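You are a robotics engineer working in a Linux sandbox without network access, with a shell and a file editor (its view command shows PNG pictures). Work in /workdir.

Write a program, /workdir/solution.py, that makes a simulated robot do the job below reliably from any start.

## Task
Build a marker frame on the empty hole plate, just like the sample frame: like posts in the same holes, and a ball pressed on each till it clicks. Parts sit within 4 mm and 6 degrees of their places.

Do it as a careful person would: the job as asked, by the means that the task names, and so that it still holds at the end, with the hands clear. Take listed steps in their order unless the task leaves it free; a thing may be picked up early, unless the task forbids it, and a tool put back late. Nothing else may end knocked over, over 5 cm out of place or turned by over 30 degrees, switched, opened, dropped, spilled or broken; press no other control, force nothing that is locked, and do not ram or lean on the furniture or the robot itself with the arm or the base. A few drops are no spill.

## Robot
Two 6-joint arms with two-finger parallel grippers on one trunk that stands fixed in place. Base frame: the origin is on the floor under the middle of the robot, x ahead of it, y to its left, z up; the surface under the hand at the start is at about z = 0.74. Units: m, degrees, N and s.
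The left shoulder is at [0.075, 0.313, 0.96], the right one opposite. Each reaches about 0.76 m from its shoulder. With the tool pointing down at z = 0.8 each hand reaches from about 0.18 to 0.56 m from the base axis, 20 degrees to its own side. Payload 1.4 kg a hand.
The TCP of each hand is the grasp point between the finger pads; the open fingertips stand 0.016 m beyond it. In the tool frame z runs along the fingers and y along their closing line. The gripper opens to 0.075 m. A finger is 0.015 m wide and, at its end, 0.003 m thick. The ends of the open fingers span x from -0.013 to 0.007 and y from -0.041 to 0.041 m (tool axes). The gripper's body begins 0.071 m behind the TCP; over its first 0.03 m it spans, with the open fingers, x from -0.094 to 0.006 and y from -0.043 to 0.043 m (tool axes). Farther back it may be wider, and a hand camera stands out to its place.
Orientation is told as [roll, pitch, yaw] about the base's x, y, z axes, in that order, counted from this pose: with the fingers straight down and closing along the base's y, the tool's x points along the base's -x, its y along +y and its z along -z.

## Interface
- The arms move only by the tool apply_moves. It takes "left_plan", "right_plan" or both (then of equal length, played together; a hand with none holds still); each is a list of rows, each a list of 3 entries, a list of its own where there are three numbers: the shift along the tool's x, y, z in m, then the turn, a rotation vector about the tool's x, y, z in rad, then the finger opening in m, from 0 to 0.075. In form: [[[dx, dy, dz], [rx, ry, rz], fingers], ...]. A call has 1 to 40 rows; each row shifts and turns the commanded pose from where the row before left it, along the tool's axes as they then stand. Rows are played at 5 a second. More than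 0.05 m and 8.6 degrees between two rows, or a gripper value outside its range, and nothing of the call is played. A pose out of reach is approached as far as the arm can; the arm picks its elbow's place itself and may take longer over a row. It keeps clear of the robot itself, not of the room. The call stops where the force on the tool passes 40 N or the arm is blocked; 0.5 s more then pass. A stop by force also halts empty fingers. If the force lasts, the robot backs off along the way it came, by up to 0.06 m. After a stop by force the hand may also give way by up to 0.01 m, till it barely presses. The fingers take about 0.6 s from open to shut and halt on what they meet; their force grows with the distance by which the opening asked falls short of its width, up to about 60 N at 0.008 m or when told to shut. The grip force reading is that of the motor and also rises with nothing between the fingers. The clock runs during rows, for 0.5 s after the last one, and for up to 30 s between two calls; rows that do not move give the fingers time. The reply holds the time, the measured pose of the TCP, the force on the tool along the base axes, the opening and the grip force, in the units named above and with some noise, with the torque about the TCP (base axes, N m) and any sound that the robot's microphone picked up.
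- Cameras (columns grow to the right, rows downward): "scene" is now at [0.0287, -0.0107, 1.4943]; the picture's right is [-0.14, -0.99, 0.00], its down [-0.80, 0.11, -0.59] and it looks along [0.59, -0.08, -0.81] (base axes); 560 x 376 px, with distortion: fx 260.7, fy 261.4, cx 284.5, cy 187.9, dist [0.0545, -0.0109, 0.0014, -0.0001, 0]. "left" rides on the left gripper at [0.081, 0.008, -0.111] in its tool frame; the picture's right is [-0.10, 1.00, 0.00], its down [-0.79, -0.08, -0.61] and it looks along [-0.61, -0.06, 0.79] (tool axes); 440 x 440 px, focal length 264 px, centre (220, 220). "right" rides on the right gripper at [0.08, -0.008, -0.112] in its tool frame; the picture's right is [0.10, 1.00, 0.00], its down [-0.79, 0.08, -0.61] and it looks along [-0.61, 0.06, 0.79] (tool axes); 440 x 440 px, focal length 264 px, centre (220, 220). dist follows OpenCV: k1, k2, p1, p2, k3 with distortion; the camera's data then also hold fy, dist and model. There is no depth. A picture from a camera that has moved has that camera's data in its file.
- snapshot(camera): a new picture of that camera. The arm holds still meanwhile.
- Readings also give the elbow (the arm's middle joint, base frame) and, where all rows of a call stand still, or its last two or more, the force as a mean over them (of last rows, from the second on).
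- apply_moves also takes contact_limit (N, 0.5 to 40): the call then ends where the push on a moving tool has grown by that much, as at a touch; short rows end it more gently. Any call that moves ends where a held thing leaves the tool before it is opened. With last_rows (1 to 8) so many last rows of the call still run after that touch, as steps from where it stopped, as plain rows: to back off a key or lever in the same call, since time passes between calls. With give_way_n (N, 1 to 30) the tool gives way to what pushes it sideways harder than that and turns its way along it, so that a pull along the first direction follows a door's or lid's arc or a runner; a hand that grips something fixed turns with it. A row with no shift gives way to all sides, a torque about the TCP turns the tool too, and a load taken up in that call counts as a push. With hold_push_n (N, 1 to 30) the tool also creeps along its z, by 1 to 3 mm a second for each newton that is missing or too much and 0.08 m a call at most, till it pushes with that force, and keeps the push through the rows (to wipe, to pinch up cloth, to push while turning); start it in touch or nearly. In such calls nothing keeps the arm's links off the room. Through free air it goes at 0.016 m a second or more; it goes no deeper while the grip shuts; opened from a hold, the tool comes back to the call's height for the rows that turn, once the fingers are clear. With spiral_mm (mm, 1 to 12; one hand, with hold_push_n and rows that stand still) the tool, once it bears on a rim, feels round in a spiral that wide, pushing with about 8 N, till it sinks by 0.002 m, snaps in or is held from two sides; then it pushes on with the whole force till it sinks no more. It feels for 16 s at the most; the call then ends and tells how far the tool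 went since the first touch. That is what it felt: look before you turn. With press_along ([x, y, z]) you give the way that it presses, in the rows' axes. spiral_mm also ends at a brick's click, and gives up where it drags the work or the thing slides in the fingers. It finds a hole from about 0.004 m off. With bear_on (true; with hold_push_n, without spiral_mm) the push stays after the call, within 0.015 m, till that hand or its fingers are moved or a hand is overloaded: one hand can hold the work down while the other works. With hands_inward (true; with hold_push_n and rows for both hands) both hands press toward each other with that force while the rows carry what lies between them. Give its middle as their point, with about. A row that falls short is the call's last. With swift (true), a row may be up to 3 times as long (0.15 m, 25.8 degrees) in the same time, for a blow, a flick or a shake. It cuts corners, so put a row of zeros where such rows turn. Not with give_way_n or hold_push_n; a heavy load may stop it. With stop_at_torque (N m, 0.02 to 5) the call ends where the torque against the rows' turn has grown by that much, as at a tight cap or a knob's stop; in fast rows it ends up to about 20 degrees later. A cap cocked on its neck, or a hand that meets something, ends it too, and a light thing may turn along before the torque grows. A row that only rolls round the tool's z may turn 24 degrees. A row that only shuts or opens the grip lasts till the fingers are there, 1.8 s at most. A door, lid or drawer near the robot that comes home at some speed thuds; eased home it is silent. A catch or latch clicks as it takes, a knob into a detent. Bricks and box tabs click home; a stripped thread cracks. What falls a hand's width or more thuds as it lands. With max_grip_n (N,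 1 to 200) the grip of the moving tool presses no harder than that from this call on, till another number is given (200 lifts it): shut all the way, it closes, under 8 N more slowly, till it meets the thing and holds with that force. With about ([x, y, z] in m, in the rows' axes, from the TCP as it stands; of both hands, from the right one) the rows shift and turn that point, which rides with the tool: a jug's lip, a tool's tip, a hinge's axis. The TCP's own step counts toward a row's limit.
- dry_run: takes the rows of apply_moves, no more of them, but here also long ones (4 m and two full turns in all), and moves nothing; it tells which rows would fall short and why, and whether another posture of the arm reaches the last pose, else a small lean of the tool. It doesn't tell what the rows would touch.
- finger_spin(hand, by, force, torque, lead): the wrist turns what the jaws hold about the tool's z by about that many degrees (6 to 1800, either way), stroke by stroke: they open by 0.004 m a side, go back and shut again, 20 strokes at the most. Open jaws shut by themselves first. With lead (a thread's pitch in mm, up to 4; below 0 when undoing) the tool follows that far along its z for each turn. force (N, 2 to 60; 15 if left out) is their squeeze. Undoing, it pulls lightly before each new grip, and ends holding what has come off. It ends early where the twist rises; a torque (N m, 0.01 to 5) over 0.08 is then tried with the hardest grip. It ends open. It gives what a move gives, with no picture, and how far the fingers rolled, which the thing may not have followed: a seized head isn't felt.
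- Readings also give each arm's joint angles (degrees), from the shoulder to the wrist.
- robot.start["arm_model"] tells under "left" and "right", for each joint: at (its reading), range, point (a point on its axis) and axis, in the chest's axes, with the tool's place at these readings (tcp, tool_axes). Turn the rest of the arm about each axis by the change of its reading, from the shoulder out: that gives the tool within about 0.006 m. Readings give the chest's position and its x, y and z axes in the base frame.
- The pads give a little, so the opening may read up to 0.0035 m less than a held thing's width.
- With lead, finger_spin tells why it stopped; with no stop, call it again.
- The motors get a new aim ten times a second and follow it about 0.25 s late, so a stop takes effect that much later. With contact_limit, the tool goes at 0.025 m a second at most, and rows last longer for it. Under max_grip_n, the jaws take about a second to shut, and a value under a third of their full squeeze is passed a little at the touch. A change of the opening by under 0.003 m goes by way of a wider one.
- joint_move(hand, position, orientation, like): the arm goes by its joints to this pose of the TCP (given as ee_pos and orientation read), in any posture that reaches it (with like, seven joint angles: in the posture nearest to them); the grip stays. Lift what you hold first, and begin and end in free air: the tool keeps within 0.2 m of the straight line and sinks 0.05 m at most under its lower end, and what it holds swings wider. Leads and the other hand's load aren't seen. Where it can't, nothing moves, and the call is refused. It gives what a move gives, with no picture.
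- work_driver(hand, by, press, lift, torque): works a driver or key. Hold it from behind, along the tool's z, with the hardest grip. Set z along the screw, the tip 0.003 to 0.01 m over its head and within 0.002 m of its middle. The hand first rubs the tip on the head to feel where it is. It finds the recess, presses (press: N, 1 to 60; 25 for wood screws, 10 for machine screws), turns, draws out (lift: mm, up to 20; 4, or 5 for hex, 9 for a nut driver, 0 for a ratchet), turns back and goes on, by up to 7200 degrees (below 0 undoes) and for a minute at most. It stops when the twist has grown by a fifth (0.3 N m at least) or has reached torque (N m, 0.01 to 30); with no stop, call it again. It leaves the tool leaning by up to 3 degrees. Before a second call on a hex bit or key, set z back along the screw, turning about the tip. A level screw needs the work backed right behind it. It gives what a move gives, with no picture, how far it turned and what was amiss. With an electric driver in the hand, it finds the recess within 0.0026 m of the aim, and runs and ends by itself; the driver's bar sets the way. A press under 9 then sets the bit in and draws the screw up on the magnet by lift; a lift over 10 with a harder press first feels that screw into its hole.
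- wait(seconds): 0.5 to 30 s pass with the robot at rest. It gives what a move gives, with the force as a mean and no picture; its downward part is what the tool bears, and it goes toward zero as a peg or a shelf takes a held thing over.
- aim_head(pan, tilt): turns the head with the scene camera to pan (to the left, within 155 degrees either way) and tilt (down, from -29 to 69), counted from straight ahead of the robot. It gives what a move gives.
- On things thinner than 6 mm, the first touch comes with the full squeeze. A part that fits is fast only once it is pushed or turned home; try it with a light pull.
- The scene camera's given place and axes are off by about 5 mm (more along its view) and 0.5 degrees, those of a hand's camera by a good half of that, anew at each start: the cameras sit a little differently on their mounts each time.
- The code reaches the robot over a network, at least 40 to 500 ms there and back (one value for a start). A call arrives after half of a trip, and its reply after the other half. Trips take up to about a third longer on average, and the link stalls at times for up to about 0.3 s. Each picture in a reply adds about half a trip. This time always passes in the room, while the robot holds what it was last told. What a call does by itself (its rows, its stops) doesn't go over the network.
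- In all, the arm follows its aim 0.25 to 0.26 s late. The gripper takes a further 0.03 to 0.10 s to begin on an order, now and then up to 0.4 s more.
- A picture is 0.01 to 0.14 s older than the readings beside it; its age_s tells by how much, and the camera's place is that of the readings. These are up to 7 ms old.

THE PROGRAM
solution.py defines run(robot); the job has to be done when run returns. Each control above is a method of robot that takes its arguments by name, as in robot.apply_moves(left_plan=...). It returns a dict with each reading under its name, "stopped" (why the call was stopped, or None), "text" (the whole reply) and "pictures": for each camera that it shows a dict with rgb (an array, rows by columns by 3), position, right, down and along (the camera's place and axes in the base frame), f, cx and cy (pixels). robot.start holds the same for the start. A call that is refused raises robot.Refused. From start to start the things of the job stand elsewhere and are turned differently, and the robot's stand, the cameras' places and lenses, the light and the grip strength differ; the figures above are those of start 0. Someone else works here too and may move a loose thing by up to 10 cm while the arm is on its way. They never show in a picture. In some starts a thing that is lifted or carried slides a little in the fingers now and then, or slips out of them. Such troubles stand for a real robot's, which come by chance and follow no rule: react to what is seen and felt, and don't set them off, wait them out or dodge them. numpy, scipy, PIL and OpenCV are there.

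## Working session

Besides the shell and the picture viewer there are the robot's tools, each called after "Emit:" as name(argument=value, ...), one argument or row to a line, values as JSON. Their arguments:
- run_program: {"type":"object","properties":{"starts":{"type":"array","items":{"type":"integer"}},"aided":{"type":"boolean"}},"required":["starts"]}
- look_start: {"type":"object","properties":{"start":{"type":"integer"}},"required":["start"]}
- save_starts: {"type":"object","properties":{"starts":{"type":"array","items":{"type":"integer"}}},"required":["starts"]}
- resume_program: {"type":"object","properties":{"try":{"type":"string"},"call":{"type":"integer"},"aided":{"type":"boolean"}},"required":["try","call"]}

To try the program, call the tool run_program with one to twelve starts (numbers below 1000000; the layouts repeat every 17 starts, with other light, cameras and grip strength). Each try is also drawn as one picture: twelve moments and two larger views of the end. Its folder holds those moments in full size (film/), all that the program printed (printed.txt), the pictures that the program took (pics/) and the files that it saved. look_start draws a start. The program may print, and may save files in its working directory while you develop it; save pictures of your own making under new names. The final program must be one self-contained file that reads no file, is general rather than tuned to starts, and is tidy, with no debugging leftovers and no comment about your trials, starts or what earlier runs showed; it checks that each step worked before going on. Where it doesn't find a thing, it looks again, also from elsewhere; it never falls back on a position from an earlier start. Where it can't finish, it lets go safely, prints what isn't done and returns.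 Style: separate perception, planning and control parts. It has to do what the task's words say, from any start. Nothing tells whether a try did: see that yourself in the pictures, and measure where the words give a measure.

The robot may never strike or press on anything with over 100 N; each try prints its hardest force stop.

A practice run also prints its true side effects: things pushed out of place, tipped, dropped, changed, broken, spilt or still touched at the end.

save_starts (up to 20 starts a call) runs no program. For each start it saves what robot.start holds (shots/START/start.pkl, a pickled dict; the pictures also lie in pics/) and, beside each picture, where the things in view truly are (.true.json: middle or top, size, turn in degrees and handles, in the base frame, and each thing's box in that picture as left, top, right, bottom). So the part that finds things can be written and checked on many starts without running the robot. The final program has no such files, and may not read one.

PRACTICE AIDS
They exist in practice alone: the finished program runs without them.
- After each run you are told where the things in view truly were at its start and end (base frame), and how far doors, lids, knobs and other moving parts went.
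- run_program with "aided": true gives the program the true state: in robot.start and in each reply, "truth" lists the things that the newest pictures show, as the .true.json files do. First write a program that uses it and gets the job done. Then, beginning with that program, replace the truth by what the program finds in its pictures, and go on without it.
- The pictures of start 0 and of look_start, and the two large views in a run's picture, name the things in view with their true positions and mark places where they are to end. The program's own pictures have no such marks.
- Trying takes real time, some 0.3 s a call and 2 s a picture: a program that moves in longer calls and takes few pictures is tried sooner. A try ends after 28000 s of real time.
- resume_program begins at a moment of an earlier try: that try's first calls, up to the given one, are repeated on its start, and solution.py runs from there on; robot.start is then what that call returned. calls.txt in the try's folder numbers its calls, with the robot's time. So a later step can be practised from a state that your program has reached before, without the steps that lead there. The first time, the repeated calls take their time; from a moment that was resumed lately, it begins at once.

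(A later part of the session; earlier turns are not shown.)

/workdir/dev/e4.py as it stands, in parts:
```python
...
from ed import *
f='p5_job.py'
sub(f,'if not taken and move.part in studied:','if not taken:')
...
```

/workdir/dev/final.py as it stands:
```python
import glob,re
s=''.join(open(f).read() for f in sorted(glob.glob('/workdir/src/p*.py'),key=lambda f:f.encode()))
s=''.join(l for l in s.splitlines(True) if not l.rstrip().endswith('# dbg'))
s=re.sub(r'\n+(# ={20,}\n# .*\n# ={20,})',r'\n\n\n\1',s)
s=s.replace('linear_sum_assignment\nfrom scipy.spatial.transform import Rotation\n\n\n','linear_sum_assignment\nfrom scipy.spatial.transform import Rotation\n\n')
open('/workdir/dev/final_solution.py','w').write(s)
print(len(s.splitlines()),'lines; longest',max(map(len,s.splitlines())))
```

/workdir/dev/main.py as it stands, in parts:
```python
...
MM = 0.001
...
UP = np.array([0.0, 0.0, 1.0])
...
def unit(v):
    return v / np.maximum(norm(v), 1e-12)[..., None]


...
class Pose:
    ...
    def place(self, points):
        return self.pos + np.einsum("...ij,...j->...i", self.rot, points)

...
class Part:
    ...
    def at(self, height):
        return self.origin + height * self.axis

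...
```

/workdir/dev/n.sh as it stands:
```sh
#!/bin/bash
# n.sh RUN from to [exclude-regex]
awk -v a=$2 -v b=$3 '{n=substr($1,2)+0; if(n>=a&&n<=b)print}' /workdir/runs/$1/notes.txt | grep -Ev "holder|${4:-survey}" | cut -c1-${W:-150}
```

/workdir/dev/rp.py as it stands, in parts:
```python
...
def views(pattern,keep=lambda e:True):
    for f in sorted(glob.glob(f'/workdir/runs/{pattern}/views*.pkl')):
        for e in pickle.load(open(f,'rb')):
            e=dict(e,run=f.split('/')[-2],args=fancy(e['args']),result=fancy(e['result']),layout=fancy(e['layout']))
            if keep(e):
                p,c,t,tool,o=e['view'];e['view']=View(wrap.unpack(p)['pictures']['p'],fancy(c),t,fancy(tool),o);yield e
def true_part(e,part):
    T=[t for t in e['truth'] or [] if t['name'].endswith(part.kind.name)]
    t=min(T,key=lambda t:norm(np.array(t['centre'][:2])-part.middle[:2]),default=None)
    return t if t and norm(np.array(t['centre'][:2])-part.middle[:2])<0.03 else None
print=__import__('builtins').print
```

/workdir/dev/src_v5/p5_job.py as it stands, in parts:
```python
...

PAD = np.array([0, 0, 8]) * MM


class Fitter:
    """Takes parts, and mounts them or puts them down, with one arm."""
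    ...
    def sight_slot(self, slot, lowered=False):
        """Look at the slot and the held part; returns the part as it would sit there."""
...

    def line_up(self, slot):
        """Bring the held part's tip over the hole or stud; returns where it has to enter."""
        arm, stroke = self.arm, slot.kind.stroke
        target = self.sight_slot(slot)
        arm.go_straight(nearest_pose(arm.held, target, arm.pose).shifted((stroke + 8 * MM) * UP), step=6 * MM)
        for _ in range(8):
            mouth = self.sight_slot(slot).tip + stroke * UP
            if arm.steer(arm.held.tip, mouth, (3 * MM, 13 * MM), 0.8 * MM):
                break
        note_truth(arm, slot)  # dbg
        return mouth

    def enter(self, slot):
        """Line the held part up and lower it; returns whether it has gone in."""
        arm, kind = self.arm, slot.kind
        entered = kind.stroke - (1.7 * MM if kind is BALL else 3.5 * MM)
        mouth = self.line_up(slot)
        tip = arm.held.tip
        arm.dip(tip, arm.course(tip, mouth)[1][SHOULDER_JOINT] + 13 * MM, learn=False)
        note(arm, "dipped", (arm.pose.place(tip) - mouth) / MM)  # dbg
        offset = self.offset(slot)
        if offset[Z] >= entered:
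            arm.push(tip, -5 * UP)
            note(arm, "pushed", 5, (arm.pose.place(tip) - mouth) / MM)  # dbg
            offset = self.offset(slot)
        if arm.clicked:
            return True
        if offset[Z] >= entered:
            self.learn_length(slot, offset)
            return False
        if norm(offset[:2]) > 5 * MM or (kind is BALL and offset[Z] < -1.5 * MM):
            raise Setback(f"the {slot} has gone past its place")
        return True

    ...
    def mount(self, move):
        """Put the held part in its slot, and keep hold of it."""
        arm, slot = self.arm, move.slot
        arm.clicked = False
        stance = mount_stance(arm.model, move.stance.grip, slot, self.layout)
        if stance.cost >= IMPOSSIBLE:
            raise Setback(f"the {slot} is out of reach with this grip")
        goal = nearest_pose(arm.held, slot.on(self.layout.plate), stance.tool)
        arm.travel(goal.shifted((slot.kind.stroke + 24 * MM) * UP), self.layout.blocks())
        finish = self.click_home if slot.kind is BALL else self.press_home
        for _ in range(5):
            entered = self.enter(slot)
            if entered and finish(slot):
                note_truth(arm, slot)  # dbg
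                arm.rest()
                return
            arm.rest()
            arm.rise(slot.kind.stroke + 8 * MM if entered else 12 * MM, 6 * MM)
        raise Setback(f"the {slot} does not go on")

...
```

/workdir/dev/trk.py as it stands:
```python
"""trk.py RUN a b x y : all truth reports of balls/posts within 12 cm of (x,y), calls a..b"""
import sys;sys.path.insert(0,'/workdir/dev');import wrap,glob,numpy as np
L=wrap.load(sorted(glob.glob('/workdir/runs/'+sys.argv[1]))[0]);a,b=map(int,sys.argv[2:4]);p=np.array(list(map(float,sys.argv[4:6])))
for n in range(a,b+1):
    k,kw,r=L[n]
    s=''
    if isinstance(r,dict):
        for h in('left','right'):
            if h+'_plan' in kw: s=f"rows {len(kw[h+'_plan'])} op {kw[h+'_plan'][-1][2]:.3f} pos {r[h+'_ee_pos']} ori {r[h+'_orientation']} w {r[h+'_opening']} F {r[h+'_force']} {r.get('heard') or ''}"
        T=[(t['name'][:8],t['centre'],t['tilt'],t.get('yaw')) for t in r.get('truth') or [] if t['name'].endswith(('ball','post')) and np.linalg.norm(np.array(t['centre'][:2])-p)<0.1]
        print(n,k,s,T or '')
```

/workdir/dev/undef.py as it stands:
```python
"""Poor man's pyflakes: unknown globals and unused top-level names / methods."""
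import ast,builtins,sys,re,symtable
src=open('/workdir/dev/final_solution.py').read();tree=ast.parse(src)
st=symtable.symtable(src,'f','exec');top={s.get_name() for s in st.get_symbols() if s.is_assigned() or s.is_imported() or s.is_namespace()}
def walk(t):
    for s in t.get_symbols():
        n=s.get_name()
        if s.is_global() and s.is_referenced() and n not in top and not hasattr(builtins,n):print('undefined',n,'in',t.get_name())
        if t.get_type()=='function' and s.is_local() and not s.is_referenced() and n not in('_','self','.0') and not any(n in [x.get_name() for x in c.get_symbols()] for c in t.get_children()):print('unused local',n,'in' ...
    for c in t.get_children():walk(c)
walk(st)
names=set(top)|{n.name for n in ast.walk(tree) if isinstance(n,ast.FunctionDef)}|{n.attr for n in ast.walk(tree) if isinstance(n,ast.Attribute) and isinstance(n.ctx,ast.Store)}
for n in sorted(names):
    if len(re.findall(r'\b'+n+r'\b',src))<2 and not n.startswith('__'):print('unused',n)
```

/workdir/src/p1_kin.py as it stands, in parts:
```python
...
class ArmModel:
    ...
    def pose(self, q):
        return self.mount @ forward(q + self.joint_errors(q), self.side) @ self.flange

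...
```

```bash
cd /workdir; sed -n 470,522p src/p2_see.py; cat dev/rp.py; cat > dev/t_lean.py <<'E'
from rp import *
import collections
rows=collections.defaultdict(list)
for e in views(sys.argv[1],lambda e:e['name']=='find_post'):
    if e['result'] is None: continue
    seat=e['args'][0];tp=true_part(e,seat)
    if not tp: continue
    v=e['view'];post=e['result'];fw=unit((seat.origin-v.eye)*[1,1,0]);B=np.array([fw,np.cross(UP,fw)])
    rows[tp['tilt']].append(np.r_[B@(post.at(post.kind.body)-seat.at(post.kind.body))*1000])
for k in sorted(rows): a=np.array(rows[k]);print(k,len(a),a.mean(0),a.std(0))
E
cd dev; python3 t_lean.py '02*'
```

```text
def clear_of_itself(eye, part, contrast, points):
    """Whether points of a ball's outline are not hidden by its own sphere or socket."""
    if part.kind is not BALL:
        return np.ones(len(points), bool)
    offsets = points - part.origin
    if contrast == "any":
        return angle_between(offsets, -part.axis) > 44 * DEG
    rays = unit(points - eye)
    behind = dot(offsets, rays)
    return (behind < -1 * MM) | (norm(offsets - rays * behind[:, None]) > BALL.radius + 1.2 * MM)


def find_edges(view, contrast, pixels, normals, reach):
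    """Along each normal: how far off the strongest fitting edge lies, and if there is one."""
    steps = spread(reach + 1.5, 0.25)
    profile = sample(view.contrast[contrast], pixels[:, None] + normals[:, None] * steps[:, None])
    fall = profile[:, :-4] - profile[:, 4:]
    energy = norm(fall) if contrast == "any" else np.maximum(fall, 0)
    steps = steps[2:-2]
    peak = np.argmax(energy * np.exp(-0.5 * (steps / (reach + 0.5)) ** 2) * (np.abs(steps) <= reach), 1)
    strength = energy[np.arange(len(peak)), peak]
    weight = (np.clip(energy - 0.5 * strength[:, None], 0, None) + 1e-9) \
        * (np.abs(steps - steps[peak][:, None]) <= 1.5)
    found = strength > (0.07 if contrast == "dark" else 0.035)
    if contrast == "dark":
        within = pixels + normals * (steps[peak][:, None] - 2)
        found &= sample(view.likeness["dark"], within) > 0.6
    return weight @ steps / weight.sum(1), found


@dataclass(frozen=True)
class Doubt:
    """How far a guess may be off: across, sideways and along its axis, and in two leans."""
    shift: tuple
    lean: tuple


def fit_part(view, guess, doubt, sideways=None, start=None, reaches=(4, 2.5, 1.5)):
    """Fit a part's outline to the picture.  Returns it and the share of edges that agree."""
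    sideways = across(guess.axis)[0] if sideways is None else sideways
    forth = unit(np.cross(sideways, guess.axis))
    frame = np.array([forth, np.cross(guess.axis, forth), guess.axis])
    shift, lean = np.array(doubt.shift), np.array(doubt.lean)
    viewpoint = dot(view.eye - guess.origin, guess.axis)

    def placed(values):
        return Part(guess.kind, guess.origin + (values[:3] * shift) @ frame,
                    unit(guess.axis + (values[3:5] * lean) @ frame[:2]))

    values = np.zeros(6)
    if start is not None:
        values[:3] = frame @ (start.origin - guess.origin) / shift
        values[3:5] = frame[:2] @ start.axis / max(dot(start.axis, guess.axis), 0.3) / lean
"""Replay a run offline with current code, collecting views and fits."""
import sys,glob,io,contextlib;sys.path.insert(0,'/workdir/dev')
import main,wrap
from main import *
np.set_printoptions(precision=2,suppress=True,linewidth=200)
def rundir(r): return sorted(glob.glob(f'/workdir/runs/{r}*'))[0]
def draw(view,parts,centre,half=45,sc=4,plate=None,gain=1.0):
    c=view.project(centre).round().astype(int)
    M=np.array([[-sc,0,(half+c[0])*sc],[0,-sc,(half+c[1])*sc]],float)
    if view.tool is None: M=np.array([[sc,0,(half-c[0])*sc],[0,sc,(half-c[1])*sc]],float)
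    im=cv2.warpAffine(np.clip(view.rgb[...,::-1]*150*gain,0,255).astype(np.uint8),M,(2*half*sc,)*2,flags=cv2.INTER_CUBIC)
    def pts(P,col):
        for u in view.project(P)@M[:,:2].T+M[:,2]: cv2.circle(im,tuple(int(x) for x in np.clip(u*16,-1e6,1e6)),16,col,-1,cv2.LINE_AA,4)
    for p,col in zip(parts,[(0,255,0),(255,0,255),(255,255,0)]*9):
        for piece in outline(view.eye,p,dot(view.eye-p.origin,p.axis)): pts(piece[1],col)
        if p.kind is not BALL: pts(arc(p.tip,4*MM,*across(p.axis),np.arange(12)*30*DEG)[0],col)
    if plate is not None: pts(plate.place((HOLES[:,None]+heading(np.arange(12)*30*DEG)*RING_RADIUS).reshape(-1,3)),(0,0,255))
    return im
def sheet(ims,cols,out='/workdir/dev/v/m.png'):
    ims=list(ims)
    while len(ims)%cols:ims.append(ims[0]*0)
    cv2.imwrite(out,np.vstack([np.hstack(ims[i:i+cols]) for i in range(0,len(ims),cols)]))
import pickle
KIND={k.name:k for k in POSTS+(BALL,)}
def fancy(x):
    if isinstance(x,tuple) and x and isinstance(x[0],str):
        if x[0]=='Pose':return Pose(*x[1:])
        if x[0]=='Part':return Part(KIND[x[1]],*x[2:])
        if x[0]=='Slot':return Slot(KIND[x[1]],x[2],KIND[x[3]])
        if x[0]=='Layout':
            a=[fancy(y) for y in x[1:]];return Layout(TABLE,a[0],a[1],tuple(a[2]),frozenset(a[3]),*map(tuple,a[4:]))
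    return [fancy(y) for y in x] if isinstance(x,list) else x
def views(pattern,keep=lambda e:True):
    for f in sorted(glob.glob(f'/workdir/runs/{pattern}/views*.pkl')):
        for e in pickle.load(open(f,'rb')):
            e=dict(e,run=f.split('/')[-2],args=fancy(e['args']),result=fancy(e['result']),layout=fancy(e['layout']))
            if keep(e):
                p,c,t,tool,o=e['view'];e['view']=View(wrap.unpack(p)['pictures']['p'],fancy(c),t,fancy(tool),o);yield e
def true_part(e,part):
    T=[t for t in e['truth'] or [] if t['name'].endswith(part.kind.name)]
    t=min(T,key=lambda t:norm(np.array(t['centre'][:2])-part.middle[:2]),default=None)
    return t if t and norm(np.array(t['centre'][:2])-part.middle[:2])<0.03 else None
print=__import__('builtins').print
0 146 [ 0.   -0.08] [0.7  0.18]
1 25 [-0.27 -0.27] [0.9  0.49]
2 9 [ 2.16 -0.15] [1.58 0.52]
3 6 [3.82 0.07] [0.69 0.15]
```

```bash
cd /workdir; python3 - <<'E'
import sys;sys.path.insert(0,'dev');from ed import *
sub('p5_job.py','''PAD = np.array([0, 0, 8]) * MM
''','''PAD = np.array([0, 0, 8]) * MM
# A camera judges distance least well, so a part that does not enter is aimed nearer or farther.
AIMS_BEYOND = np.array([0, 0, -1.8, 1.6, -3.2, 3.0]) * MM
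''')
sub('p5_job.py','''    def line_up(self, slot):
        """Bring the held part's tip over the hole or stud; returns where it has to enter."""''','''    def line_up(self, slot, beyond):
        """Bring the held part's tip over the hole or stud, or so far beyond; returns where it has to enter."""''')
sub('p5_job.py','''            mouth = self.sight_slot(slot).tip + stroke * UP
''','''            mouth = self.sight_slot(slot).tip + stroke * UP
            mouth = mouth + beyond * unit((mouth - arm.pose.place(arm.camera.pos)) * [1, 1, 0])
''')
sub('p5_job.py','''    def enter(self, slot):''','''    def enter(self, slot, beyond):''')
sub('p5_job.py','''        mouth = self.line_up(slot)
''','''        mouth = self.line_up(slot, beyond)
''')
sub('p5_job.py','''        for _ in range(5):
            entered = self.enter(slot)
''','''        for beyond in AIMS_BEYOND:
            entered = self.enter(slot, beyond)
''')
E
bash dev/build.sh; python3 dev/final.py; python3 dev/undef.py | tail; W=170 bash dev/n.sh 025_start42 122 140 'refit|steer'
```

```text
2538 lines; longest 118
unused local point in support
unused local pad in upright_grips
unused local side in search_poses
unused local best_move in choose_move
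unused local kind in choose_move
unused local part in picks
unused local others in choose_pull
unused local places in farthest
unused local old in replace_part
unused local slot in click_home
[122]r plate 7 [-0.01 -0.6  -0.05] [ 0.01  0.05 -0.02] 
[122]r held [-0.13 -0.12 -0.02] size cue z -0.13 view 50.55 
[122]       truth [('hole p', [0.546, -0.042, 0.75], 0), ('long p', [0.602, -0.07, 0.808], 2)] thought [0.6103, -0.0704, 0.8115] 
[123]r dipped [0.1  1.17 0.12]  F=[-3. -2.  1.] w=11.5 
[124]r plate 7 [-0.52  0.21 -0.81] [-0.07  0.07  0.03] 
[124]r held [0.08 0.08 0.01] size cue z -0.08 view 50.10 
[124]r gap [ 0.53  0.53 15.82]  F=[-3. -2.  1.] w=11.5 
[125]r pushed 5 [-1.53  0.43 -1.46]  F=[-1.  0.  8.] w=11.5 
[126]r plate 7 [-2.18 -0.63 -2.14] [-0.22  0.35  0.12] 
[126]r held [-0.01 -0.01 -0.  ] size cue z -0.13 view 49.81 
[126]r gap [ 0.61  0.6  15.76]  F=[-1.  0.  8.] w=11.5 
[126]       truth [('hole p', [0.546, -0.042, 0.75], 0), ('long p', [0.601, -0.071, 0.803], 2)] thought [0.6078, -0.0704, 0.8044] 
[126]r held [-0.24  0.07  1.16] size cue z 0.66 view 49.81 
[129]r plate 7 [-0.3   0.48  0.29] [-0.02 -0.03  0.03] 
[129]r held [-0.01 -0.02 -0.  ] size cue z -0.52 view 49.65 
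[131]r plate 7 [-0.36  0.81  0.35] [-0.06 -0.06  0.1 ] 
[131]r held [0.15 0.05 0.03] size cue z 0.38 view 49.60 
[135]r plate 7 [-0.19  0.08 -0.03] [-0.07  0.    0.02] 
[135]r held [-0.25 -0.13 -0.05] size cue z -0.38 view 50.96 
[135]       truth [('hole p', [0.546, -0.042, 0.75], 0), ('long p', [0.601, -0.07, 0.809], 2)] thought [0.6108, -0.0692, 0.8118] 
[136]r STOPPED stopped in row 4 (right hand): the force on the tool passed its limit at 40 N (the readings are from after the stop); the commanded pose is now the measure
[136]r dipped [ 0.77  0.83 -0.46]  F=[-1. -0.  1.] w=11.5 
[137]r plate 7 [-0.44 -0.12 -0.47] [-0.04  0.05  0.03] 
[137]r held [0.06 0.12 0.01] size cue z -0.08 view 50.42 
[137]r gap [ 0.96  1.09 15.  ]  F=[-1. -0.  1.] w=11.5 
[139]r pushed 5 [-0.91 -0.07 -2.58]  F=[-1. -0.  8.] w=11.5 
[140]r plate 7 [-2.06 -1.02 -2.27] [-0.19  0.42  0.02] 
[140]r held [-0.01  0.   -0.  ] size cue z -0.19 view 50.03 
[140]r gap [ 1.01  1.15 14.93]  F=[-1. -0.  8.] w=11.5 
[140]       truth [('hole p', [0.546, -0.042, 0.75], 0), ('long p', [0.6, -0.071, 0.803], 2)] thought [0.6083, -0.0704, 0.8034] 
[140]r held [ 0.02 -0.02 -0.1 ] size cue z -0.30 view 50.04 
```

Emit:
run_program(
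  starts=[51,63,64,67,52,54,55,57,61],
  aided=true,
)

```text
start 51: the program ran to its end; ended at 803 s after 388 calls; force stops 0; side effects: none; picture: runs/026_start51/film.png
truly, at the start (base frame, m): hole plate middle [0.501, 0.048, 0.75], turned -36.0 degrees; short post middle [0.348, 0.238, 0.765], turned -143.0 degrees; short post middle [0.47, 0.349, 0.765], turned -22.0 degrees; medium post middle [0.473, 0.251, 0.779], turned -87.0 degrees; medium post middle [0.521, 0.295, 0.779], turned -87.0 degrees; long post middle [0.525, 0.211, 0.788], turned -87.0 degrees; long post middle [0.523, 0.253, 0.788], turned -87.0 degrees; marker ball middle [0.408, -0.104, 0.756], turned 20.0 degrees; marker ball middle [0.518, -0.107, 0.756], turned -175.0 degrees; marker ball middle [0.636, -0.2, 0.756], turned 129.0 degrees; marker ball middle [0.409, -0.27, 0.756], turned -151.0 degrees; marker ball middle [0.532, -0.297, 0.756], turned -126.0 degrees; marker ball middle [0.431, -0.174, 0.756], turned -30.0 degrees; ball holder middle [0.525, -0.19, 0.748], turned -90.0 degrees; post holder middle [0.498, 0.252, 0.75], turned -87.0 degrees
truly, at the end (base frame, m): hole plate middle [0.501, 0.048, 0.75], turned -36.0 degrees; short post middle [0.417, 0.053, 0.77], turned -168.0 degrees; short post middle [0.538, -0.036, 0.77], turned -64.0 degrees; medium post middle [0.597, 0.045, 0.779], turned -105.0 degrees; medium post middle [0.486, 0.063, 0.779], turned -117.0 degrees; long post middle [0.475, 0.133, 0.788], turned -66.0 degrees; long post middle [0.556, 0.074, 0.788], turned -123.0 degrees; marker ball middle [0.556, 0.074, 0.838], turned 45.0 degrees; marker ball middle [0.417, 0.053, 0.802], turned 155.0 degrees;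 marker ball middle [0.475, 0.133, 0.838], turned 165.0 degrees; marker ball middle [0.538, -0.036, 0.802], turned -114.0 degrees; marker ball middle [0.486, 0.063, 0.82], turned -85.0 degrees; marker ball middle [0.597, 0.045, 0.82], turned 5.0 degrees; post holder middle [0.498, 0.252, 0.75], turned -87.0 degrees; ball holder middle [0.525, -0.19, 0.748], turned -90.0 degrees
[287] !! the ball is not where it was
[388] !! The frame is complete.

start 63: the program ran to its end; ended at 879 s after 435 calls; force stops 0; side effects: none; picture: runs/026_start63/film.png
truly, at the start (base frame, m): hole plate middle [0.54, 0.004, 0.75], turned -89.0 degrees; short post middle [0.678, 0.21, 0.765], turned 113.0 degrees; short post middle [0.646, -0.076, 0.765], turned -165.0 degrees; medium post middle [0.39, 0.235, 0.779], turned -120.0 degrees; medium post middle [0.455, 0.247, 0.779], turned -120.0 degrees; long post middle [0.413, 0.174, 0.788], turned -120.0 degrees; long post middle [0.434, 0.21, 0.788], turned -120.0 degrees; marker ball middle [0.453, -0.37, 0.756], turned -66.0 degrees; marker ball middle [0.406, -0.133, 0.756], turned -73.0 degrees; marker ball middle [0.647, -0.268, 0.756], turned -126.0 degrees; marker ball middle [0.485, -0.168, 0.756], turned -70.0 degrees; marker ball middle [0.507, -0.355, 0.756], turned -165.0 degrees; marker ball middle [0.424, -0.227, 0.756], turned -118.0 degrees; post holder middle [0.412, 0.223, 0.75], turned -120.0 degrees; ball holder middle [0.509, -0.241, 0.748], turned -87.0 degrees
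truly, at the end (base frame, m): hole plate middle [0.54, 0.004, 0.75], turned -89.0 degrees; short post middle [0.495, -0.075, 0.77], turned 78.0 degrees; short post middle [0.494, 0.075, 0.77], turned -153.0 degrees; medium post middle [0.544, 0.025, 0.779], turned -138.0 degrees; medium post middle [0.595, -0.074, 0.779], turned -87.0 degrees; long post middle [0.595, -0.024, 0.788], turned -155.0 degrees; long post middle [0.593, 0.076, 0.788], turned -131.0 degrees; marker ball middle [0.595, -0.074, 0.82], turned -12.0 degrees; marker ball middle [0.594, 0.076, 0.838], turned -43.0 degrees; marker ball middle [0.595, -0.024, 0.838], turned -103.0 degrees; marker ball middle [0.495, -0.075, 0.802], turned 134.0 degrees; marker ball middle [0.544, 0.025, 0.82], turned -129.0 degrees; marker ball middle [0.494, 0.075, 0.802], turned -94.0 degrees; post holder middle [0.412, 0.223, 0.75], turned -120.0 degrees; ball holder middle [0.509, -0.241, 0.748], turned -87.0 degrees
[435] !! The frame is complete.

start 64: the program ran to its end; ended at 747 s after 386 calls; force stops 1, the hardest at 40 N; side effects: none; picture: runs/026_start64/film.png
truly, at the start (base frame, m): hole plate middle [0.353, 0.034, 0.75], turned 65.0 degrees; short post middle [0.539, 0.029, 0.765], turned -29.0 degrees; short post middle [0.534, 0.266, 0.765], turned 140.0 degrees; medium post middle [0.411, 0.291, 0.779], turned -107.0 degrees; medium post middle [0.471, 0.317, 0.779], turned -107.0 degrees; long post middle [0.447, 0.236, 0.788], turned -107.0 degrees; long post middle [0.459, 0.276, 0.788], turned -107.0 degrees; marker ball middle [0.619, 0.125, 0.756], turned 119.0 degrees; marker ball middle [0.426, -0.156, 0.756], turned -12.0 degrees; marker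 ball middle [0.551, 0.115, 0.756], turned 166.0 degrees; marker ball middle [0.418, -0.22, 0.756], turned 65.0 degrees; marker ball middle [0.646, -0.054, 0.756], turned 1.0 degrees; post holder middle [0.435, 0.284, 0.75], turned -107.0 degrees; ball holder middle [0.525, -0.19, 0.748], turned -90.0 degrees
truly, at the end (base frame, m): hole plate middle [0.353, 0.034, 0.75], turned 65.0 degrees; short post middle [0.428, 0.085, 0.77], turned -29.0 degrees; short post middle [0.365, -0.05, 0.77], turned 86.0 degrees; medium post middle [0.338, 0.128, 0.779], turned -126.0 degrees; medium post middle [0.341, 0.016, 0.779], turned 157.0 degrees; long post middle [0.317, 0.083, 0.788], turned -35.0 degrees; long post middle [0.274, -0.008, 0.788], turned -94.0 degrees; marker ball middle [0.338, 0.128, 0.82], turned -51.0 degrees; marker ball middle [0.341, 0.016, 0.82], turned 89.0 degrees; marker ball middle [0.275, -0.008, 0.838], turned 18.0 degrees; marker ball middle [0.428, 0.085, 0.802], turned 155.0 degrees; marker ball middle [0.317, 0.083, 0.838], turned 107.0 degrees; marker ball middle [0.365, -0.05, 0.802], turned 14.0 degrees; post holder middle [0.435, 0.284, 0.75], turned -107.0 degrees; ball holder middle [0.525, -0.19, 0.748], turned -90.0 degrees
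[386] !! The frame is complete.

start 67: the program ran to its end; ended at 755 s after 405 calls; force stops 0; side effects: none; picture: runs/026_start67/film.png
truly, at the start (base frame, m): hole plate middle [0.534, 0.016, 0.75], turned -90.0 degrees; short post middle [0.662, 0.21, 0.765], turned 54.0 degrees; short post middle [0.421, 0.077, 0.765], turned 17.0 degrees; medium post middle [0.488, 0.234, 0.779], turned -91.0 degrees; medium post middle [0.538, 0.275, 0.779], turned -91.0 degrees; long post middle [0.537, 0.191, 0.788], turned -91.0 degrees; long post middle [0.538, 0.233, 0.788], turned -91.0 degrees; marker ball middle [0.432, -0.217, 0.756], turned 124.0 degrees; marker ball middle [0.617, -0.163, 0.756], turned -156.0 degrees; marker ball middle [0.631, -0.291, 0.756], turned -158.0 degrees; marker ball middle [0.467, -0.358, 0.756], turned -176.0 degrees; marker ball middle [0.452, -0.285, 0.756], turned 22.0 degrees; ball holder middle [0.525, -0.24, 0.748], turned -90.0 degrees; post holder middle [0.513, 0.234, 0.75], turned -91.0 degrees
truly, at the end (base frame, m): hole plate middle [0.534, 0.016, 0.75], turned -90.0 degrees; short post middle [0.489, -0.064, 0.77], turned 18.0 degrees; short post middle [0.488, 0.086, 0.77], turned 22.0 degrees; medium post middle [0.538, 0.037, 0.779], turned -114.0 degrees; medium post middle [0.589, -0.063, 0.779], turned -85.0 degrees; long post middle [0.588, 0.087, 0.788], turned -102.0 degrees; long post middle [0.588, -0.013, 0.788], turned -84.0 degrees; marker ball middle [0.589, 0.087, 0.838], turned 154.0 degrees; marker ball middle [0.538, 0.037, 0.82], turned -132.0 degrees; marker ball middle [0.588, -0.013, 0.838], turned -116.0 degrees; marker ball middle [0.489, -0.064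, 0.802], turned -134.0 degrees; marker ball middle [0.589, -0.063, 0.82], turned 177.0 degrees; marker ball middle [0.488, 0.087, 0.802], turned 63.0 degrees; post holder middle [0.512, 0.234, 0.75], turned -91.0 degrees; ball holder middle [0.525, -0.24, 0.748], turned -90.0 degrees
[405] !! The frame is complete.

start 52: the program ran to its end; ended at 1028 s after 521 calls; force stops 0; side effects: none; picture: runs/026_start52/film.png
truly, at the start (base frame, m): hole plate middle [0.435, -0.064, 0.75], turned 37.0 degrees; short post middle [0.339, 0.226, 0.765], turned -83.0 degrees; short post middle [0.695, 0.077, 0.765], turned 48.0 degrees; medium post middle [0.499, 0.182, 0.779], turned -79.0 degrees; medium post middle [0.54, 0.232, 0.779], turned -79.0 degrees; long post middle [0.555, 0.15, 0.788], turned -79.0 degrees; long post middle [0.548, 0.191, 0.788], turned -79.0 degrees; marker ball middle [0.409, -0.234, 0.756], turned 143.0 degrees; marker ball middle [0.614, 0.007, 0.756], turned 144.0 degrees; marker ball middle [0.642, -0.282, 0.756], turned -94.0 degrees; marker ball middle [0.427, -0.373, 0.756], turned 178.0 degrees; marker ball middle [0.483, -0.352, 0.768], turned 137.0 degrees; marker ball middle [0.52, -0.195, 0.755], turned 61.0 degrees; ball holder middle [0.509, -0.293, 0.748], turned -96.0 degrees; post holder middle [0.523, 0.186, 0.75], turned -79.0 degrees
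truly, at the end (base frame, m): hole plate middle [0.435, -0.064, 0.75], turned 37.0 degrees; short post middle [0.406, -0.144, 0.77], turned -96.0 degrees; short post middle [0.526, -0.054, 0.77], turned 25.0 degrees; medium post middle [0.466, 0.026, 0.779], turned -104.0 degrees; medium post middle [0.416, -0.074, 0.779], turned -122.0 degrees; long post middle [0.346, -0.064, 0.788], turned -115.0 degrees; long post middle [0.426, -0.004, 0.788], turned -68.0 degrees; marker ball middle [0.416, -0.074, 0.82], turned 168.0 degrees; marker ball middle [0.346, -0.064, 0.838], turned 168.0 degrees; marker ball middle [0.466, 0.026, 0.82], turned -41.0 degrees; marker ball middle [0.426, -0.004, 0.838], turned -128.0 degrees; marker ball middle [0.406, -0.144, 0.802], turned 167.0 degrees; marker ball middle [0.526, -0.054, 0.802], turned 166.0 degrees; ball holder middle [0.509, -0.293, 0.748], turned -96.0 degrees; post holder middle [0.522, 0.187, 0.75], turned -79.0 degrees
[275] !! the left arm was stopped: stopped in row 10 (left hand): the held thing left the tool; the commanded pose is now the measured one
[387] !! the ball is not where it was
[521] !! The frame is complete.

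start 54: the program ran to its end; ended at 1014 s after 473 calls; force stops 0; side effects: none; picture: runs/026_start54/film.png
truly, at the start (base frame, m): hole plate middle [0.406, -0.125, 0.75], turned -14.0 degrees; short post middle [0.559, -0.111, 0.765], turned -168.0 degrees; short post middle [0.573, 0.086, 0.765], turned 152.0 degrees; medium post middle [0.406, 0.101, 0.779], turned -98.0 degrees; medium post middle [0.461, 0.136, 0.779], turned -98.0 degrees; long post middle [0.449, 0.052, 0.788], turned -98.0 degrees; long post middle [0.455, 0.094, 0.788], turned -98.0 degrees; marker ball middle [0.636, -0.067, 0.756], turned 159.0 degrees; marker ball middle [0.454, -0.274, 0.756], turned 67.0 degrees; marker ball middle [0.433, -0.402, 0.756], turned 163.0 degrees; marker ball middle [0.603, -0.013, 0.756], turned 148.0 degrees; marker ball middle [0.666, -0.185, 0.751], turned -1.0 degrees; ball holder middle [0.579, -0.33, 0.748], turned -80.0 degrees; post holder middle [0.431, 0.098, 0.75], turned -98.0 degrees
truly, at the end (base frame, m): hole plate middle [0.406, -0.125, 0.75], turned -14.0 degrees; short post middle [0.472, -0.188, 0.77], turned -169.0 degrees; short post middle [0.326, -0.153, 0.77], turned 121.0 degrees; medium post middle [0.495, -0.091, 0.779], turned -106.0 degrees; medium post middle [0.386, -0.116, 0.779], turned -117.0 degrees; long post middle [0.349, -0.056, 0.788], turned -98.0 degrees; long post middle [0.447, -0.079, 0.788], turned -81.0 degrees; marker ball middle [0.447, -0.08, 0.838], turned 146.0 degrees; marker ball middle [0.496, -0.091, 0.82], turned 139.0 degrees; marker ball middle [0.472, -0.188, 0.802], turned 79.0 degrees; marker ball middle [0.386, -0.116, 0.82], turned -155.0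 degrees; marker ball middle [0.326, -0.153, 0.802], turned 122.0 degrees; marker ball middle [0.35, -0.056, 0.838], turned -31.0 degrees; ball holder middle [0.579, -0.33, 0.748], turned -80.0 degrees; post holder middle [0.43, 0.098, 0.75], turned -98.0 degrees
[311] !! the ball is not where it was
[412] !! the ball has moved
[473] !! The frame is complete.

start 55: the program ran to its end; ended at 800 s after 437 calls; force stops 0; side effects: none; picture: runs/026_start55/film.png
truly, at the start (base frame, m): hole plate middle [0.658, 0.059, 0.75], turned 95.0 degrees; short post middle [0.577, 0.273, 0.765], turned 83.0 degrees; short post middle [0.539, 0.286, 0.765], turned 159.0 degrees; medium post middle [0.425, 0.262, 0.779], turned -77.0 degrees; medium post middle [0.464, 0.314, 0.779], turned -77.0 degrees; long post middle [0.483, 0.232, 0.788], turned -77.0 degrees; long post middle [0.474, 0.273, 0.788], turned -77.0 degrees; marker ball middle [0.459, -0.132, 0.768], turned 74.0 degrees; marker ball middle [0.583, -0.235, 0.756], turned -31.0 degrees; marker ball middle [0.465, -0.004, 0.756], turned 177.0 degrees; marker ball middle [0.686, -0.18, 0.756], turned 92.0 degrees; marker ball middle [0.482, -0.224, 0.756], turned -28.0 degrees; marker ball middle [0.512, -0.267, 0.756], turned 97.0 degrees; post holder middle [0.449, 0.267, 0.75], turned -77.0 degrees
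truly, at the end (base frame, m): hole plate middle [0.634, 0.057, 0.75], turned 91.0 degrees; short post middle [0.682, -0.013, 0.77], turned -11.0 degrees; short post middle [0.678, 0.137, 0.77], turned 147.0 degrees; medium post middle [0.631, 0.036, 0.779], turned -93.0 degrees; medium post middle [0.578, 0.135, 0.779], turned -135.0 degrees; long post middle [0.582, -0.015, 0.788], turned -101.0 degrees; long post middle [0.58, 0.085, 0.788], turned -56.0 degrees; marker ball middle [0.678, 0.137, 0.802], turned 109.0 degrees; marker ball middle [0.631, 0.036, 0.82], turned -8.0 degrees; marker ball middle [0.579, 0.135, 0.82], turned 178.0 degrees; marker ball middle [0.58, 0.085, 0.838], turned 122.0 degrees; marker ball middle [0.682, -0.013, 0.802], turned 8.0 degrees; marker ball middle [0.582, -0.015, 0.838], turned 121.0 degrees; post holder middle [0.449, 0.268, 0.75], turned -77.0 degrees; ball holder middle [0.503, -0.121, 0.748], turned -85.0 degrees
[437] !! The frame is complete.

start 57: the program ran to its end; ended at 771 s after 447 calls; force stops 0; side effects: none; picture: runs/026_start57/film.png
truly, at the start (base frame, m): hole plate middle [0.555, 0.048, 0.75], turned -95.0 degrees; short post middle [0.62, 0.238, 0.765], turned 6.0 degrees; short post middle [0.408, 0.008, 0.765], turned 49.0 degrees; medium post middle [0.508, 0.342, 0.779], turned -74.0 degrees; long post middle [0.52, 0.301, 0.788], turned -74.0 degrees; marker ball middle [0.43, 0.166, 0.756], turned 20.0 degrees; marker ball middle [0.487, -0.288, 0.756], turned 118.0 degrees; marker ball middle [0.555, -0.268, 0.756], turned 105.0 degrees; marker ball middle [0.401, 0.066, 0.756], turned -26.0 degrees; marker ball middle [0.538, -0.133, 0.768], turned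 93.0 degrees; marker ball middle [0.622, -0.127, 0.756], turned -178.0 degrees; post holder middle [0.496, 0.294, 0.75], turned -74.0 degrees; ball holder middle [0.525, -0.19, 0.748], turned -90.0 degrees
truly, at the end (base frame, m): hole plate middle [0.555, 0.048, 0.75], turned -95.0 degrees; short post middle [0.502, -0.027, 0.77], turned -25.0 degrees; short post middle [0.515, 0.122, 0.77], turned 66.0 degrees; medium post middle [0.561, 0.068, 0.779], turned -98.0 degrees; medium post middle [0.602, -0.036, 0.779], turned -86.0 degrees; long post middle [0.615, 0.113, 0.788], turned -91.0 degrees; long post middle [0.606, 0.014, 0.788], turned -74.0 degrees; marker ball middle [0.561, 0.068, 0.82], turned 16.0 degrees; marker ball middle [0.606, 0.014, 0.838], turned 142.0 degrees; marker ball middle [0.502, -0.027, 0.802], turned 56.0 degrees; marker ball middle [0.515, 0.122, 0.802], turned -14.0 degrees; marker ball middle [0.615, 0.113, 0.838], turned 117.0 degrees; marker ball middle [0.602, -0.036, 0.82], turned -160.0 degrees; post holder middle [0.496, 0.294, 0.75], turned -74.0 degrees; ball holder middle [0.525, -0.19, 0.748], turned -90.0 degrees
[447] !! The frame is complete.

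start 61: the program ran to its end; ended at 811 s after 421 calls; force stops 0; side effects: none; picture: runs/026_start61/film.png
truly, at the start (base frame, m): hole plate middle [0.485, 0.078, 0.75], turned 93.0 degrees; short post middle [0.555, 0.412, 0.765], turned -41.0 degrees; short post middle [0.591, 0.25, 0.765], turned -140.0 degrees; medium post middle [0.428, 0.311, 0.779], turned -121.0 degrees; medium post middle [0.493, 0.321, 0.779], turned -121.0 degrees; long post middle [0.449, 0.249, 0.788], turned -121.0 degrees; long post middle [0.471, 0.285, 0.788], turned -121.0 degrees; marker ball middle [0.499, -0.127, 0.768], turned 91.0 degrees; marker ball middle [0.623, -0.119, 0.756], turned -11.0 degrees; marker ball middle [0.5, -0.223, 0.756], turned 48.0 degrees; marker ball middle [0.606, 0.0, 0.756], turned 112.0 degrees; marker ball middle [0.42, -0.167, 0.756], turned 131.0 degrees; marker ball middle [0.651, -0.205, 0.751], turned -143.0 degrees; post holder middle [0.449, 0.298, 0.75], turned -121.0 degrees; ball holder middle [0.514, -0.137, 0.748], turned -82.0 degrees
truly, at the end (base frame, m): hole plate middle [0.485, 0.078, 0.75], turned 93.0 degrees; short post middle [0.527, 0.159, 0.77], turned -70.0 degrees; short post middle [0.534, 0.009, 0.77], turned 166.0 degrees; medium post middle [0.482, 0.056, 0.779], turned -122.0 degrees; medium post middle [0.427, 0.154, 0.779], turned -163.0 degrees; long post middle [0.434, 0.004, 0.788], turned -151.0 degrees; long post middle [0.429, 0.104, 0.788], turned -168.0 degrees; marker ball middle [0.482, 0.056, 0.82], turned 109.0 degrees; marker ball middle [0.427, 0.154, 0.82], turned 19.0 degrees; marker ball middle [0.434, 0.004, 0.838], turned 0.0 degrees; marker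 ball middle [0.534, 0.009, 0.802], turned 123.0 degrees; marker ball middle [0.527, 0.159, 0.802], turned 167.0 degrees; marker ball middle [0.429, 0.104, 0.838], turned -55.0 degrees; post holder middle [0.449, 0.298, 0.75], turned -121.0 degrees; ball holder middle [0.514, -0.137, 0.748], turned -82.0 degrees
[421] !! The frame is complete.
```

```bash
cd /workdir; W=170 bash dev/n.sh 026_start54 400 425 'refit'; python3 dev/trk.py 026_start54 395 425 0.45 -0.27 | cut -c1-200 | head -30; echo; W=170 bash dev/n.sh 026_start52 266 290 'refit'; W=170 bash dev/n.sh 026_start52 383 392 'refit'; grep -n STOPPED runs/026*/notes.txt | cut -c1-170
```

```text
[400]l pushed 9 [-2.77  2.44 -8.74]  F=[ 1. -1.  9.] w=22.7 snap
[400]       truth [('hole p', [0.406, -0.125, 0.75], 0), ('short ', [0.326, -0.153, 0.77], 1), ('marker', [0.326, -0.152, 0.802], 1)] thought [0.3241, -0.1518, 0.8025] 
[408] survey 1 b@[636. -70. 760.] 
[408] MOVE -1 b@[636. -70. 760.] ball at C3 39.00 4.11 True None 
[410] settle 758.98 3.89 1.02 margin 40.94 
[410] study 0.99 0.83 b@[635.4 -65.9 760. ] 
[412]r at 0.19 b@[633.3 -76.1 760. ] [ 5.92  4.43 -2.28] 
[412] !! the ball has moved
[420] survey 1 b@[632.  -2. 760.] 
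[420] MOVE 1 b@[632.  -2. 760.] ball at C3 42.00 4.43 True None 
[422] settle 759.63 3.99 0.37 margin 39.09 
[422] study 1.00 0.70 b@[634.4   1.  760. ] 
[424]l at 0.65 b@[634.2   2.  760. ] [ 0.77 -0.5  -0.21] 
[424]l steer [ 1.31 -0.91  1.6 ] 
[425]l steer [1.97 0.26 0.68] 
395 snapshot  [('short po', [0.472, -0.188, 0.77], 0, -169.0), ('marker b', [0.472, -0.188, 0.802], 0, 79.0)]
396 apply_moves rows 3 op 0.000 pos [0.3212, -0.1618, 0.8375] ori [-3.7, -41.8, -50.8] w 0.0227 F [1.0, 0.1, 0.7]  [('short po', [0.472, -0.188, 0.77], 0, -169.0), ('marker b', [0.472, -0.188, 0.802],
397 snapshot  [('short po', [0.472, -0.188, 0.77], 0, -169.0), ('marker b', [0.472, -0.188, 0.802], 0, 79.0)]
398 apply_moves rows 5 op 0.000 pos [0.3215, -0.1624, 0.8277] ori [-3.6, -41.2, -50.9] w 0.0227 F [-1.1, 1.1, 1.9]  [('short po', [0.472, -0.188, 0.77], 0, -169.0), ('marker b', [0.472, -0.188, 0.802]
399 snapshot  [('short po', [0.472, -0.188, 0.77], 0, -169.0), ('marker b', [0.472, -0.188, 0.802], 0, 79.0)]
400 apply_moves rows 4 op 0.000 pos [0.3189, -0.1606, 0.8188] ori [-3.5, -40.1, -51.2] w 0.0227 F [0.7, -1.0, 9.3] snap [('short po', [0.472, -0.188, 0.77], 0, -169.0), ('marker b', [0.472, -0.188, 0.
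401 apply_moves rows 3 op 0.000 pos [0.32, -0.1621, 0.8222] ori [-3.5, -40.7, -51.1] w 0.0227 F [0.3, -0.6, 0.2]  [('short po', [0.472, -0.188, 0.77], 0, -169.0), ('marker b', [0.472, -0.188, 0.802], 
402 apply_moves rows 2 op 0.000 pos [0.3205, -0.1619, 0.8224] ori [-3.6, -40.8, -51.0] w 0.0227 F [-0.4, 0.3, -1.4]  [('short po', [0.472, -0.188, 0.77], 0, -169.0), ('marker b', [0.472, -0.188, 0.802
403 apply_moves rows 2 op 0.045 pos [0.3199, -0.1623, 0.8225] ori [-3.5, -40.8, -51.1] w 0.0447 F [0.2, 0.0, -1.1]  [('short po', [0.472, -0.188, 0.77], 0, -169.0), ('marker b', [0.472, -0.188, 0.802]
404 apply_moves rows 7 op 0.045 pos [0.3205, -0.1596, 0.8652] ori [-3.4, -40.2, -51.1] w 0.0447 F [0.7, -0.4, 0.1]  [('short po', [0.472, -0.188, 0.77], 0, -169.0), ('marker b', [0.472, -0.188, 0.802]
405 apply_moves rows 40 op 0.045 pos [0.2715, 0.3993, 0.9605] ori [0.2, -1.4, 11.5] w 0.0447 F [1.0, 0.0, 0.9]  [('short po', [0.472, -0.188, 0.77], 0, -169.0), ('marker b', [0.472, -0.188, 0.802], 0,
406 apply_moves rows 3 op 0.045 pos [0.2734, 0.3995, 0.9604] ori [0.3, -1.8, 11.4] w 0.0447 F [0.1, 0.4, -1.1]  [('short po', [0.472, -0.188, 0.77], 0, -169.0), ('marker b', [0.472, -0.188, 0.802], 0,
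407 joint_move  [('short po', [0.472, -0.188, 0.77], 0, -169.0), ('marker b', [0.472, -0.188, 0.802], 0, 79.0)]
408 snapshot  [('short po', [0.472, -0.188, 0.77], 0, -169.0), ('marker b', [0.472, -0.188, 0.802], 0, 79.0)]
409 apply_moves rows 31 op 0.050 pos [0.6343, -0.0746, 0.8336] ori [4.3, -37.3, 30.8] w 0.0503 F [1.7, 0.6, 0.3]  [('short po', [0.472, -0.188, 0.77], 0, -169.0), ('marker b', [0.472, -0.188, 0.802], 
410 snapshot  [('short po', [0.472, -0.188, 0.77], 0, -169.0), ('marker b', [0.472, -0.188, 0.802], 0, 79.0)]
411 apply_moves rows 10 op 0.044 pos [0.6331, -0.0706, 0.7584] ori [4.3, -37.0, 31.0] w 0.0445 F [-0.9, -0.4, -0.1]  [('short po', [0.472, -0.188, 0.77], 0, -169.0), ('marker b', [0.472, -0.188, 0.802
412 snapshot  [('short po', [0.472, -0.188, 0.77], 0, -169.0), ('marker b', [0.472, -0.188, 0.802], 0, 79.0)]
413 apply_moves rows 12 op 0.045 pos [0.2729, 0.399, 0.9603] ori [0.1, -1.6, 11.5] w 0.0447 F [0.8, 1.1, 0.5]  [('short po', [0.472, -0.188, 0.77], 0, -169.0), ('marker b', [0.472, -0.188, 0.802], 0, 
414 joint_move  [('short po', [0.472, -0.188, 0.77], 0, -169.0), ('marker b', [0.472, -0.188, 0.802], 0, 79.0)]
415 apply_moves rows 2 op 0.044 pos [0.6337, -0.0703, 0.7591] ori [4.3, -37.1, 31.0] w 0.0445 F [-0.9, -0.9, -0.6]  [('short po', [0.472, -0.188, 0.77], 0, -169.0), ('marker b', [0.472, -0.188, 0.802]
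416 apply_moves rows 2 op 0.044 pos [0.6337, -0.0703, 0.7591] ori [4.3, -37.1, 31.0] w 0.0445 F [0.0, -0.6, -0.9]  [('short po', [0.472, -0.188, 0.77], 0, -169.0), ('marker b', [0.472, -0.188, 0.802],
417 apply_moves rows 7 op 0.044 pos [0.6333, -0.0707, 0.8049] ori [4.2, -37.3, 31.0] w 0.0445 F [0.1, -0.4, 0.0]  [('short po', [0.472, -0.188, 0.77], 0, -169.0), ('marker b', [0.472, -0.188, 0.802], 
418 apply_moves rows 31 op 0.044 pos [0.2722, -0.389, 0.9615] ori [0.6, 2.7, -13.1] w 0.0445 F [-0.4, -0.5, -0.5]  [('short po', [0.472, -0.188, 0.77], 0, -169.0), ('marker b', [0.472, -0.188, 0.802],
419 joint_move  [('short po', [0.472, -0.188, 0.77], 0, -169.0), ('marker b', [0.472, -0.188, 0.802], 0, 79.0)]
420 snapshot  [('short po', [0.472, -0.188, 0.77], 0, -169.0), ('marker b', [0.472, -0.188, 0.802], 0, 79.0)]
421 apply_moves rows 33 op 0.050 pos [0.6313, -0.0066, 0.8515] ori [-2.5, -45.1, -27.2] w 0.0497 F [2.0, -1.0, -0.4]  [('short po', [0.472, -0.188, 0.77], 0, -169.0), ('marker b', [0.472, -0.188, 0.80
422 snapshot  [('marker b', [0.472, -0.188, 0.802], 0, 79.0)]
423 apply_moves rows 10 op 0.044 pos [0.6302, -0.0045, 0.7717] ori [-3.2, -44.5, -26.9] w 0.0441 F [-1.8, 0.6, 0.0]  [('marker b', [0.472, -0.188, 0.802], 0, 79.0)]
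424 snapshot  [('marker b', [0.472, -0.188, 0.802], 0, 79.0)]

[268] survey 2 b@[604.   4. 760.] b@[ 418.  -375.5  760. ] b@[ 400. -236.  760.] b@[ 480.5 -360.   760. ] b@[ 505.5 -192.   760. ] 
[268] MOVE 1 b@[604.   4. 760.] ball at D1 39.00 3.60 True None 
[270] settle 758.42 3.16 1.58 margin 37.03 
[270] study 0.92 0.72 b@[605.9   7.4 760. ] 
[272]l at 0.73 b@[604.7   9.  760. ] [ 1.86 -1.46 -0.69] 
[272]l steer [ 1.25 -1.49  0.9 ] 
[272] settle 759.10 3.93 0.90 margin 126.88 
[272]l gripping [-1.31  1.04  4.88] [-0.63 -0.   -0.78] 
[273]l gripped  F=[-0.  1.  0.] w=23.0 
[275]l STOPPED stopped in row 10 (left hand): the held thing left the tool; the commanded pose is now the measured one t: 500.9 left_ee_pos: [0.5397, -0.0478, 0.8532] lef
[275] !! the left arm was stopped: stopped in row 10 (left hand): the held thing left the tool; the commanded pose is now the measured one
[284] survey 2 b@[ 400. -236.  760.] b@[ 418. -376.  760.] b@[606.   2. 760.] b@[ 482. -360.  760.] b@[ 505.5 -192.   760. ] 
[286]l plate 12 [0.48 0.39 0.27] [-0.13  0.03  0.07] 
[288]l plate 10 [0.98 0.85 0.23] [ 0.   -0.05  0.18] 
[385] survey 2 b@[ 475.8 -353.3  772. ] b@[ 510.8 -193.7  752. ]ax[-0.18  0.47 -0.87] 
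[385] MOVE -1 b@[ 510.8 -193.7  752. ]ax[-0.18  0.47 -0.87] ball at A1 -107.95 44.71 False None 
[387] !! the ball is not where it was
runs/026_start52/notes.txt:334:[275]l STOPPED stopped in row 10 (left hand): the held thing left the tool; the commanded pose is now the measured one t: 500.9 left_ee_pos
runs/026_start55/notes.txt:324:[276]l STOPPED stopped in row 5 (left hand): the arm was blocked; the commanded pose is now the measured one t: 482.8 left_ee_pos: [0.676, 
runs/026_start55/notes.txt:366:[303]r STOPPED stopped in row 5 (right hand): the arm was blocked; the commanded pose is now the measured one t: 534.6 left_ee_pos: [0.2683
runs/026_start55/notes.txt:452:[359]l STOPPED stopped in row 5 (left hand): the arm was blocked; the commanded pose is now the measured one t: 640.0 left_ee_pos: [0.6736,
runs/026_start55/notes.txt:454:[361]l STOPPED stopped in row 7 (left hand): the arm was blocked; the commanded pose is now the measured one t: 643.6 left_ee_pos: [0.6745,
runs/026_start55/notes.txt:538:[417]r STOPPED stopped in row 4 (right hand): the arm was blocked; the commanded pose is now the measured one t: 745.4 left_ee_pos: [0.2689
runs/026_start61/notes.txt:510:[401]r STOPPED stopped in row 4 (right hand): the arm was blocked; the commanded pose is now the measured one t: 757.5 left_ee_pos: [0.2684
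runs/026_start64/notes.txt:176:[168]l STOPPED stopped in row 4 (left hand): the force on the tool passed its limit at 40 N (the readings are from after the stop); the com
```

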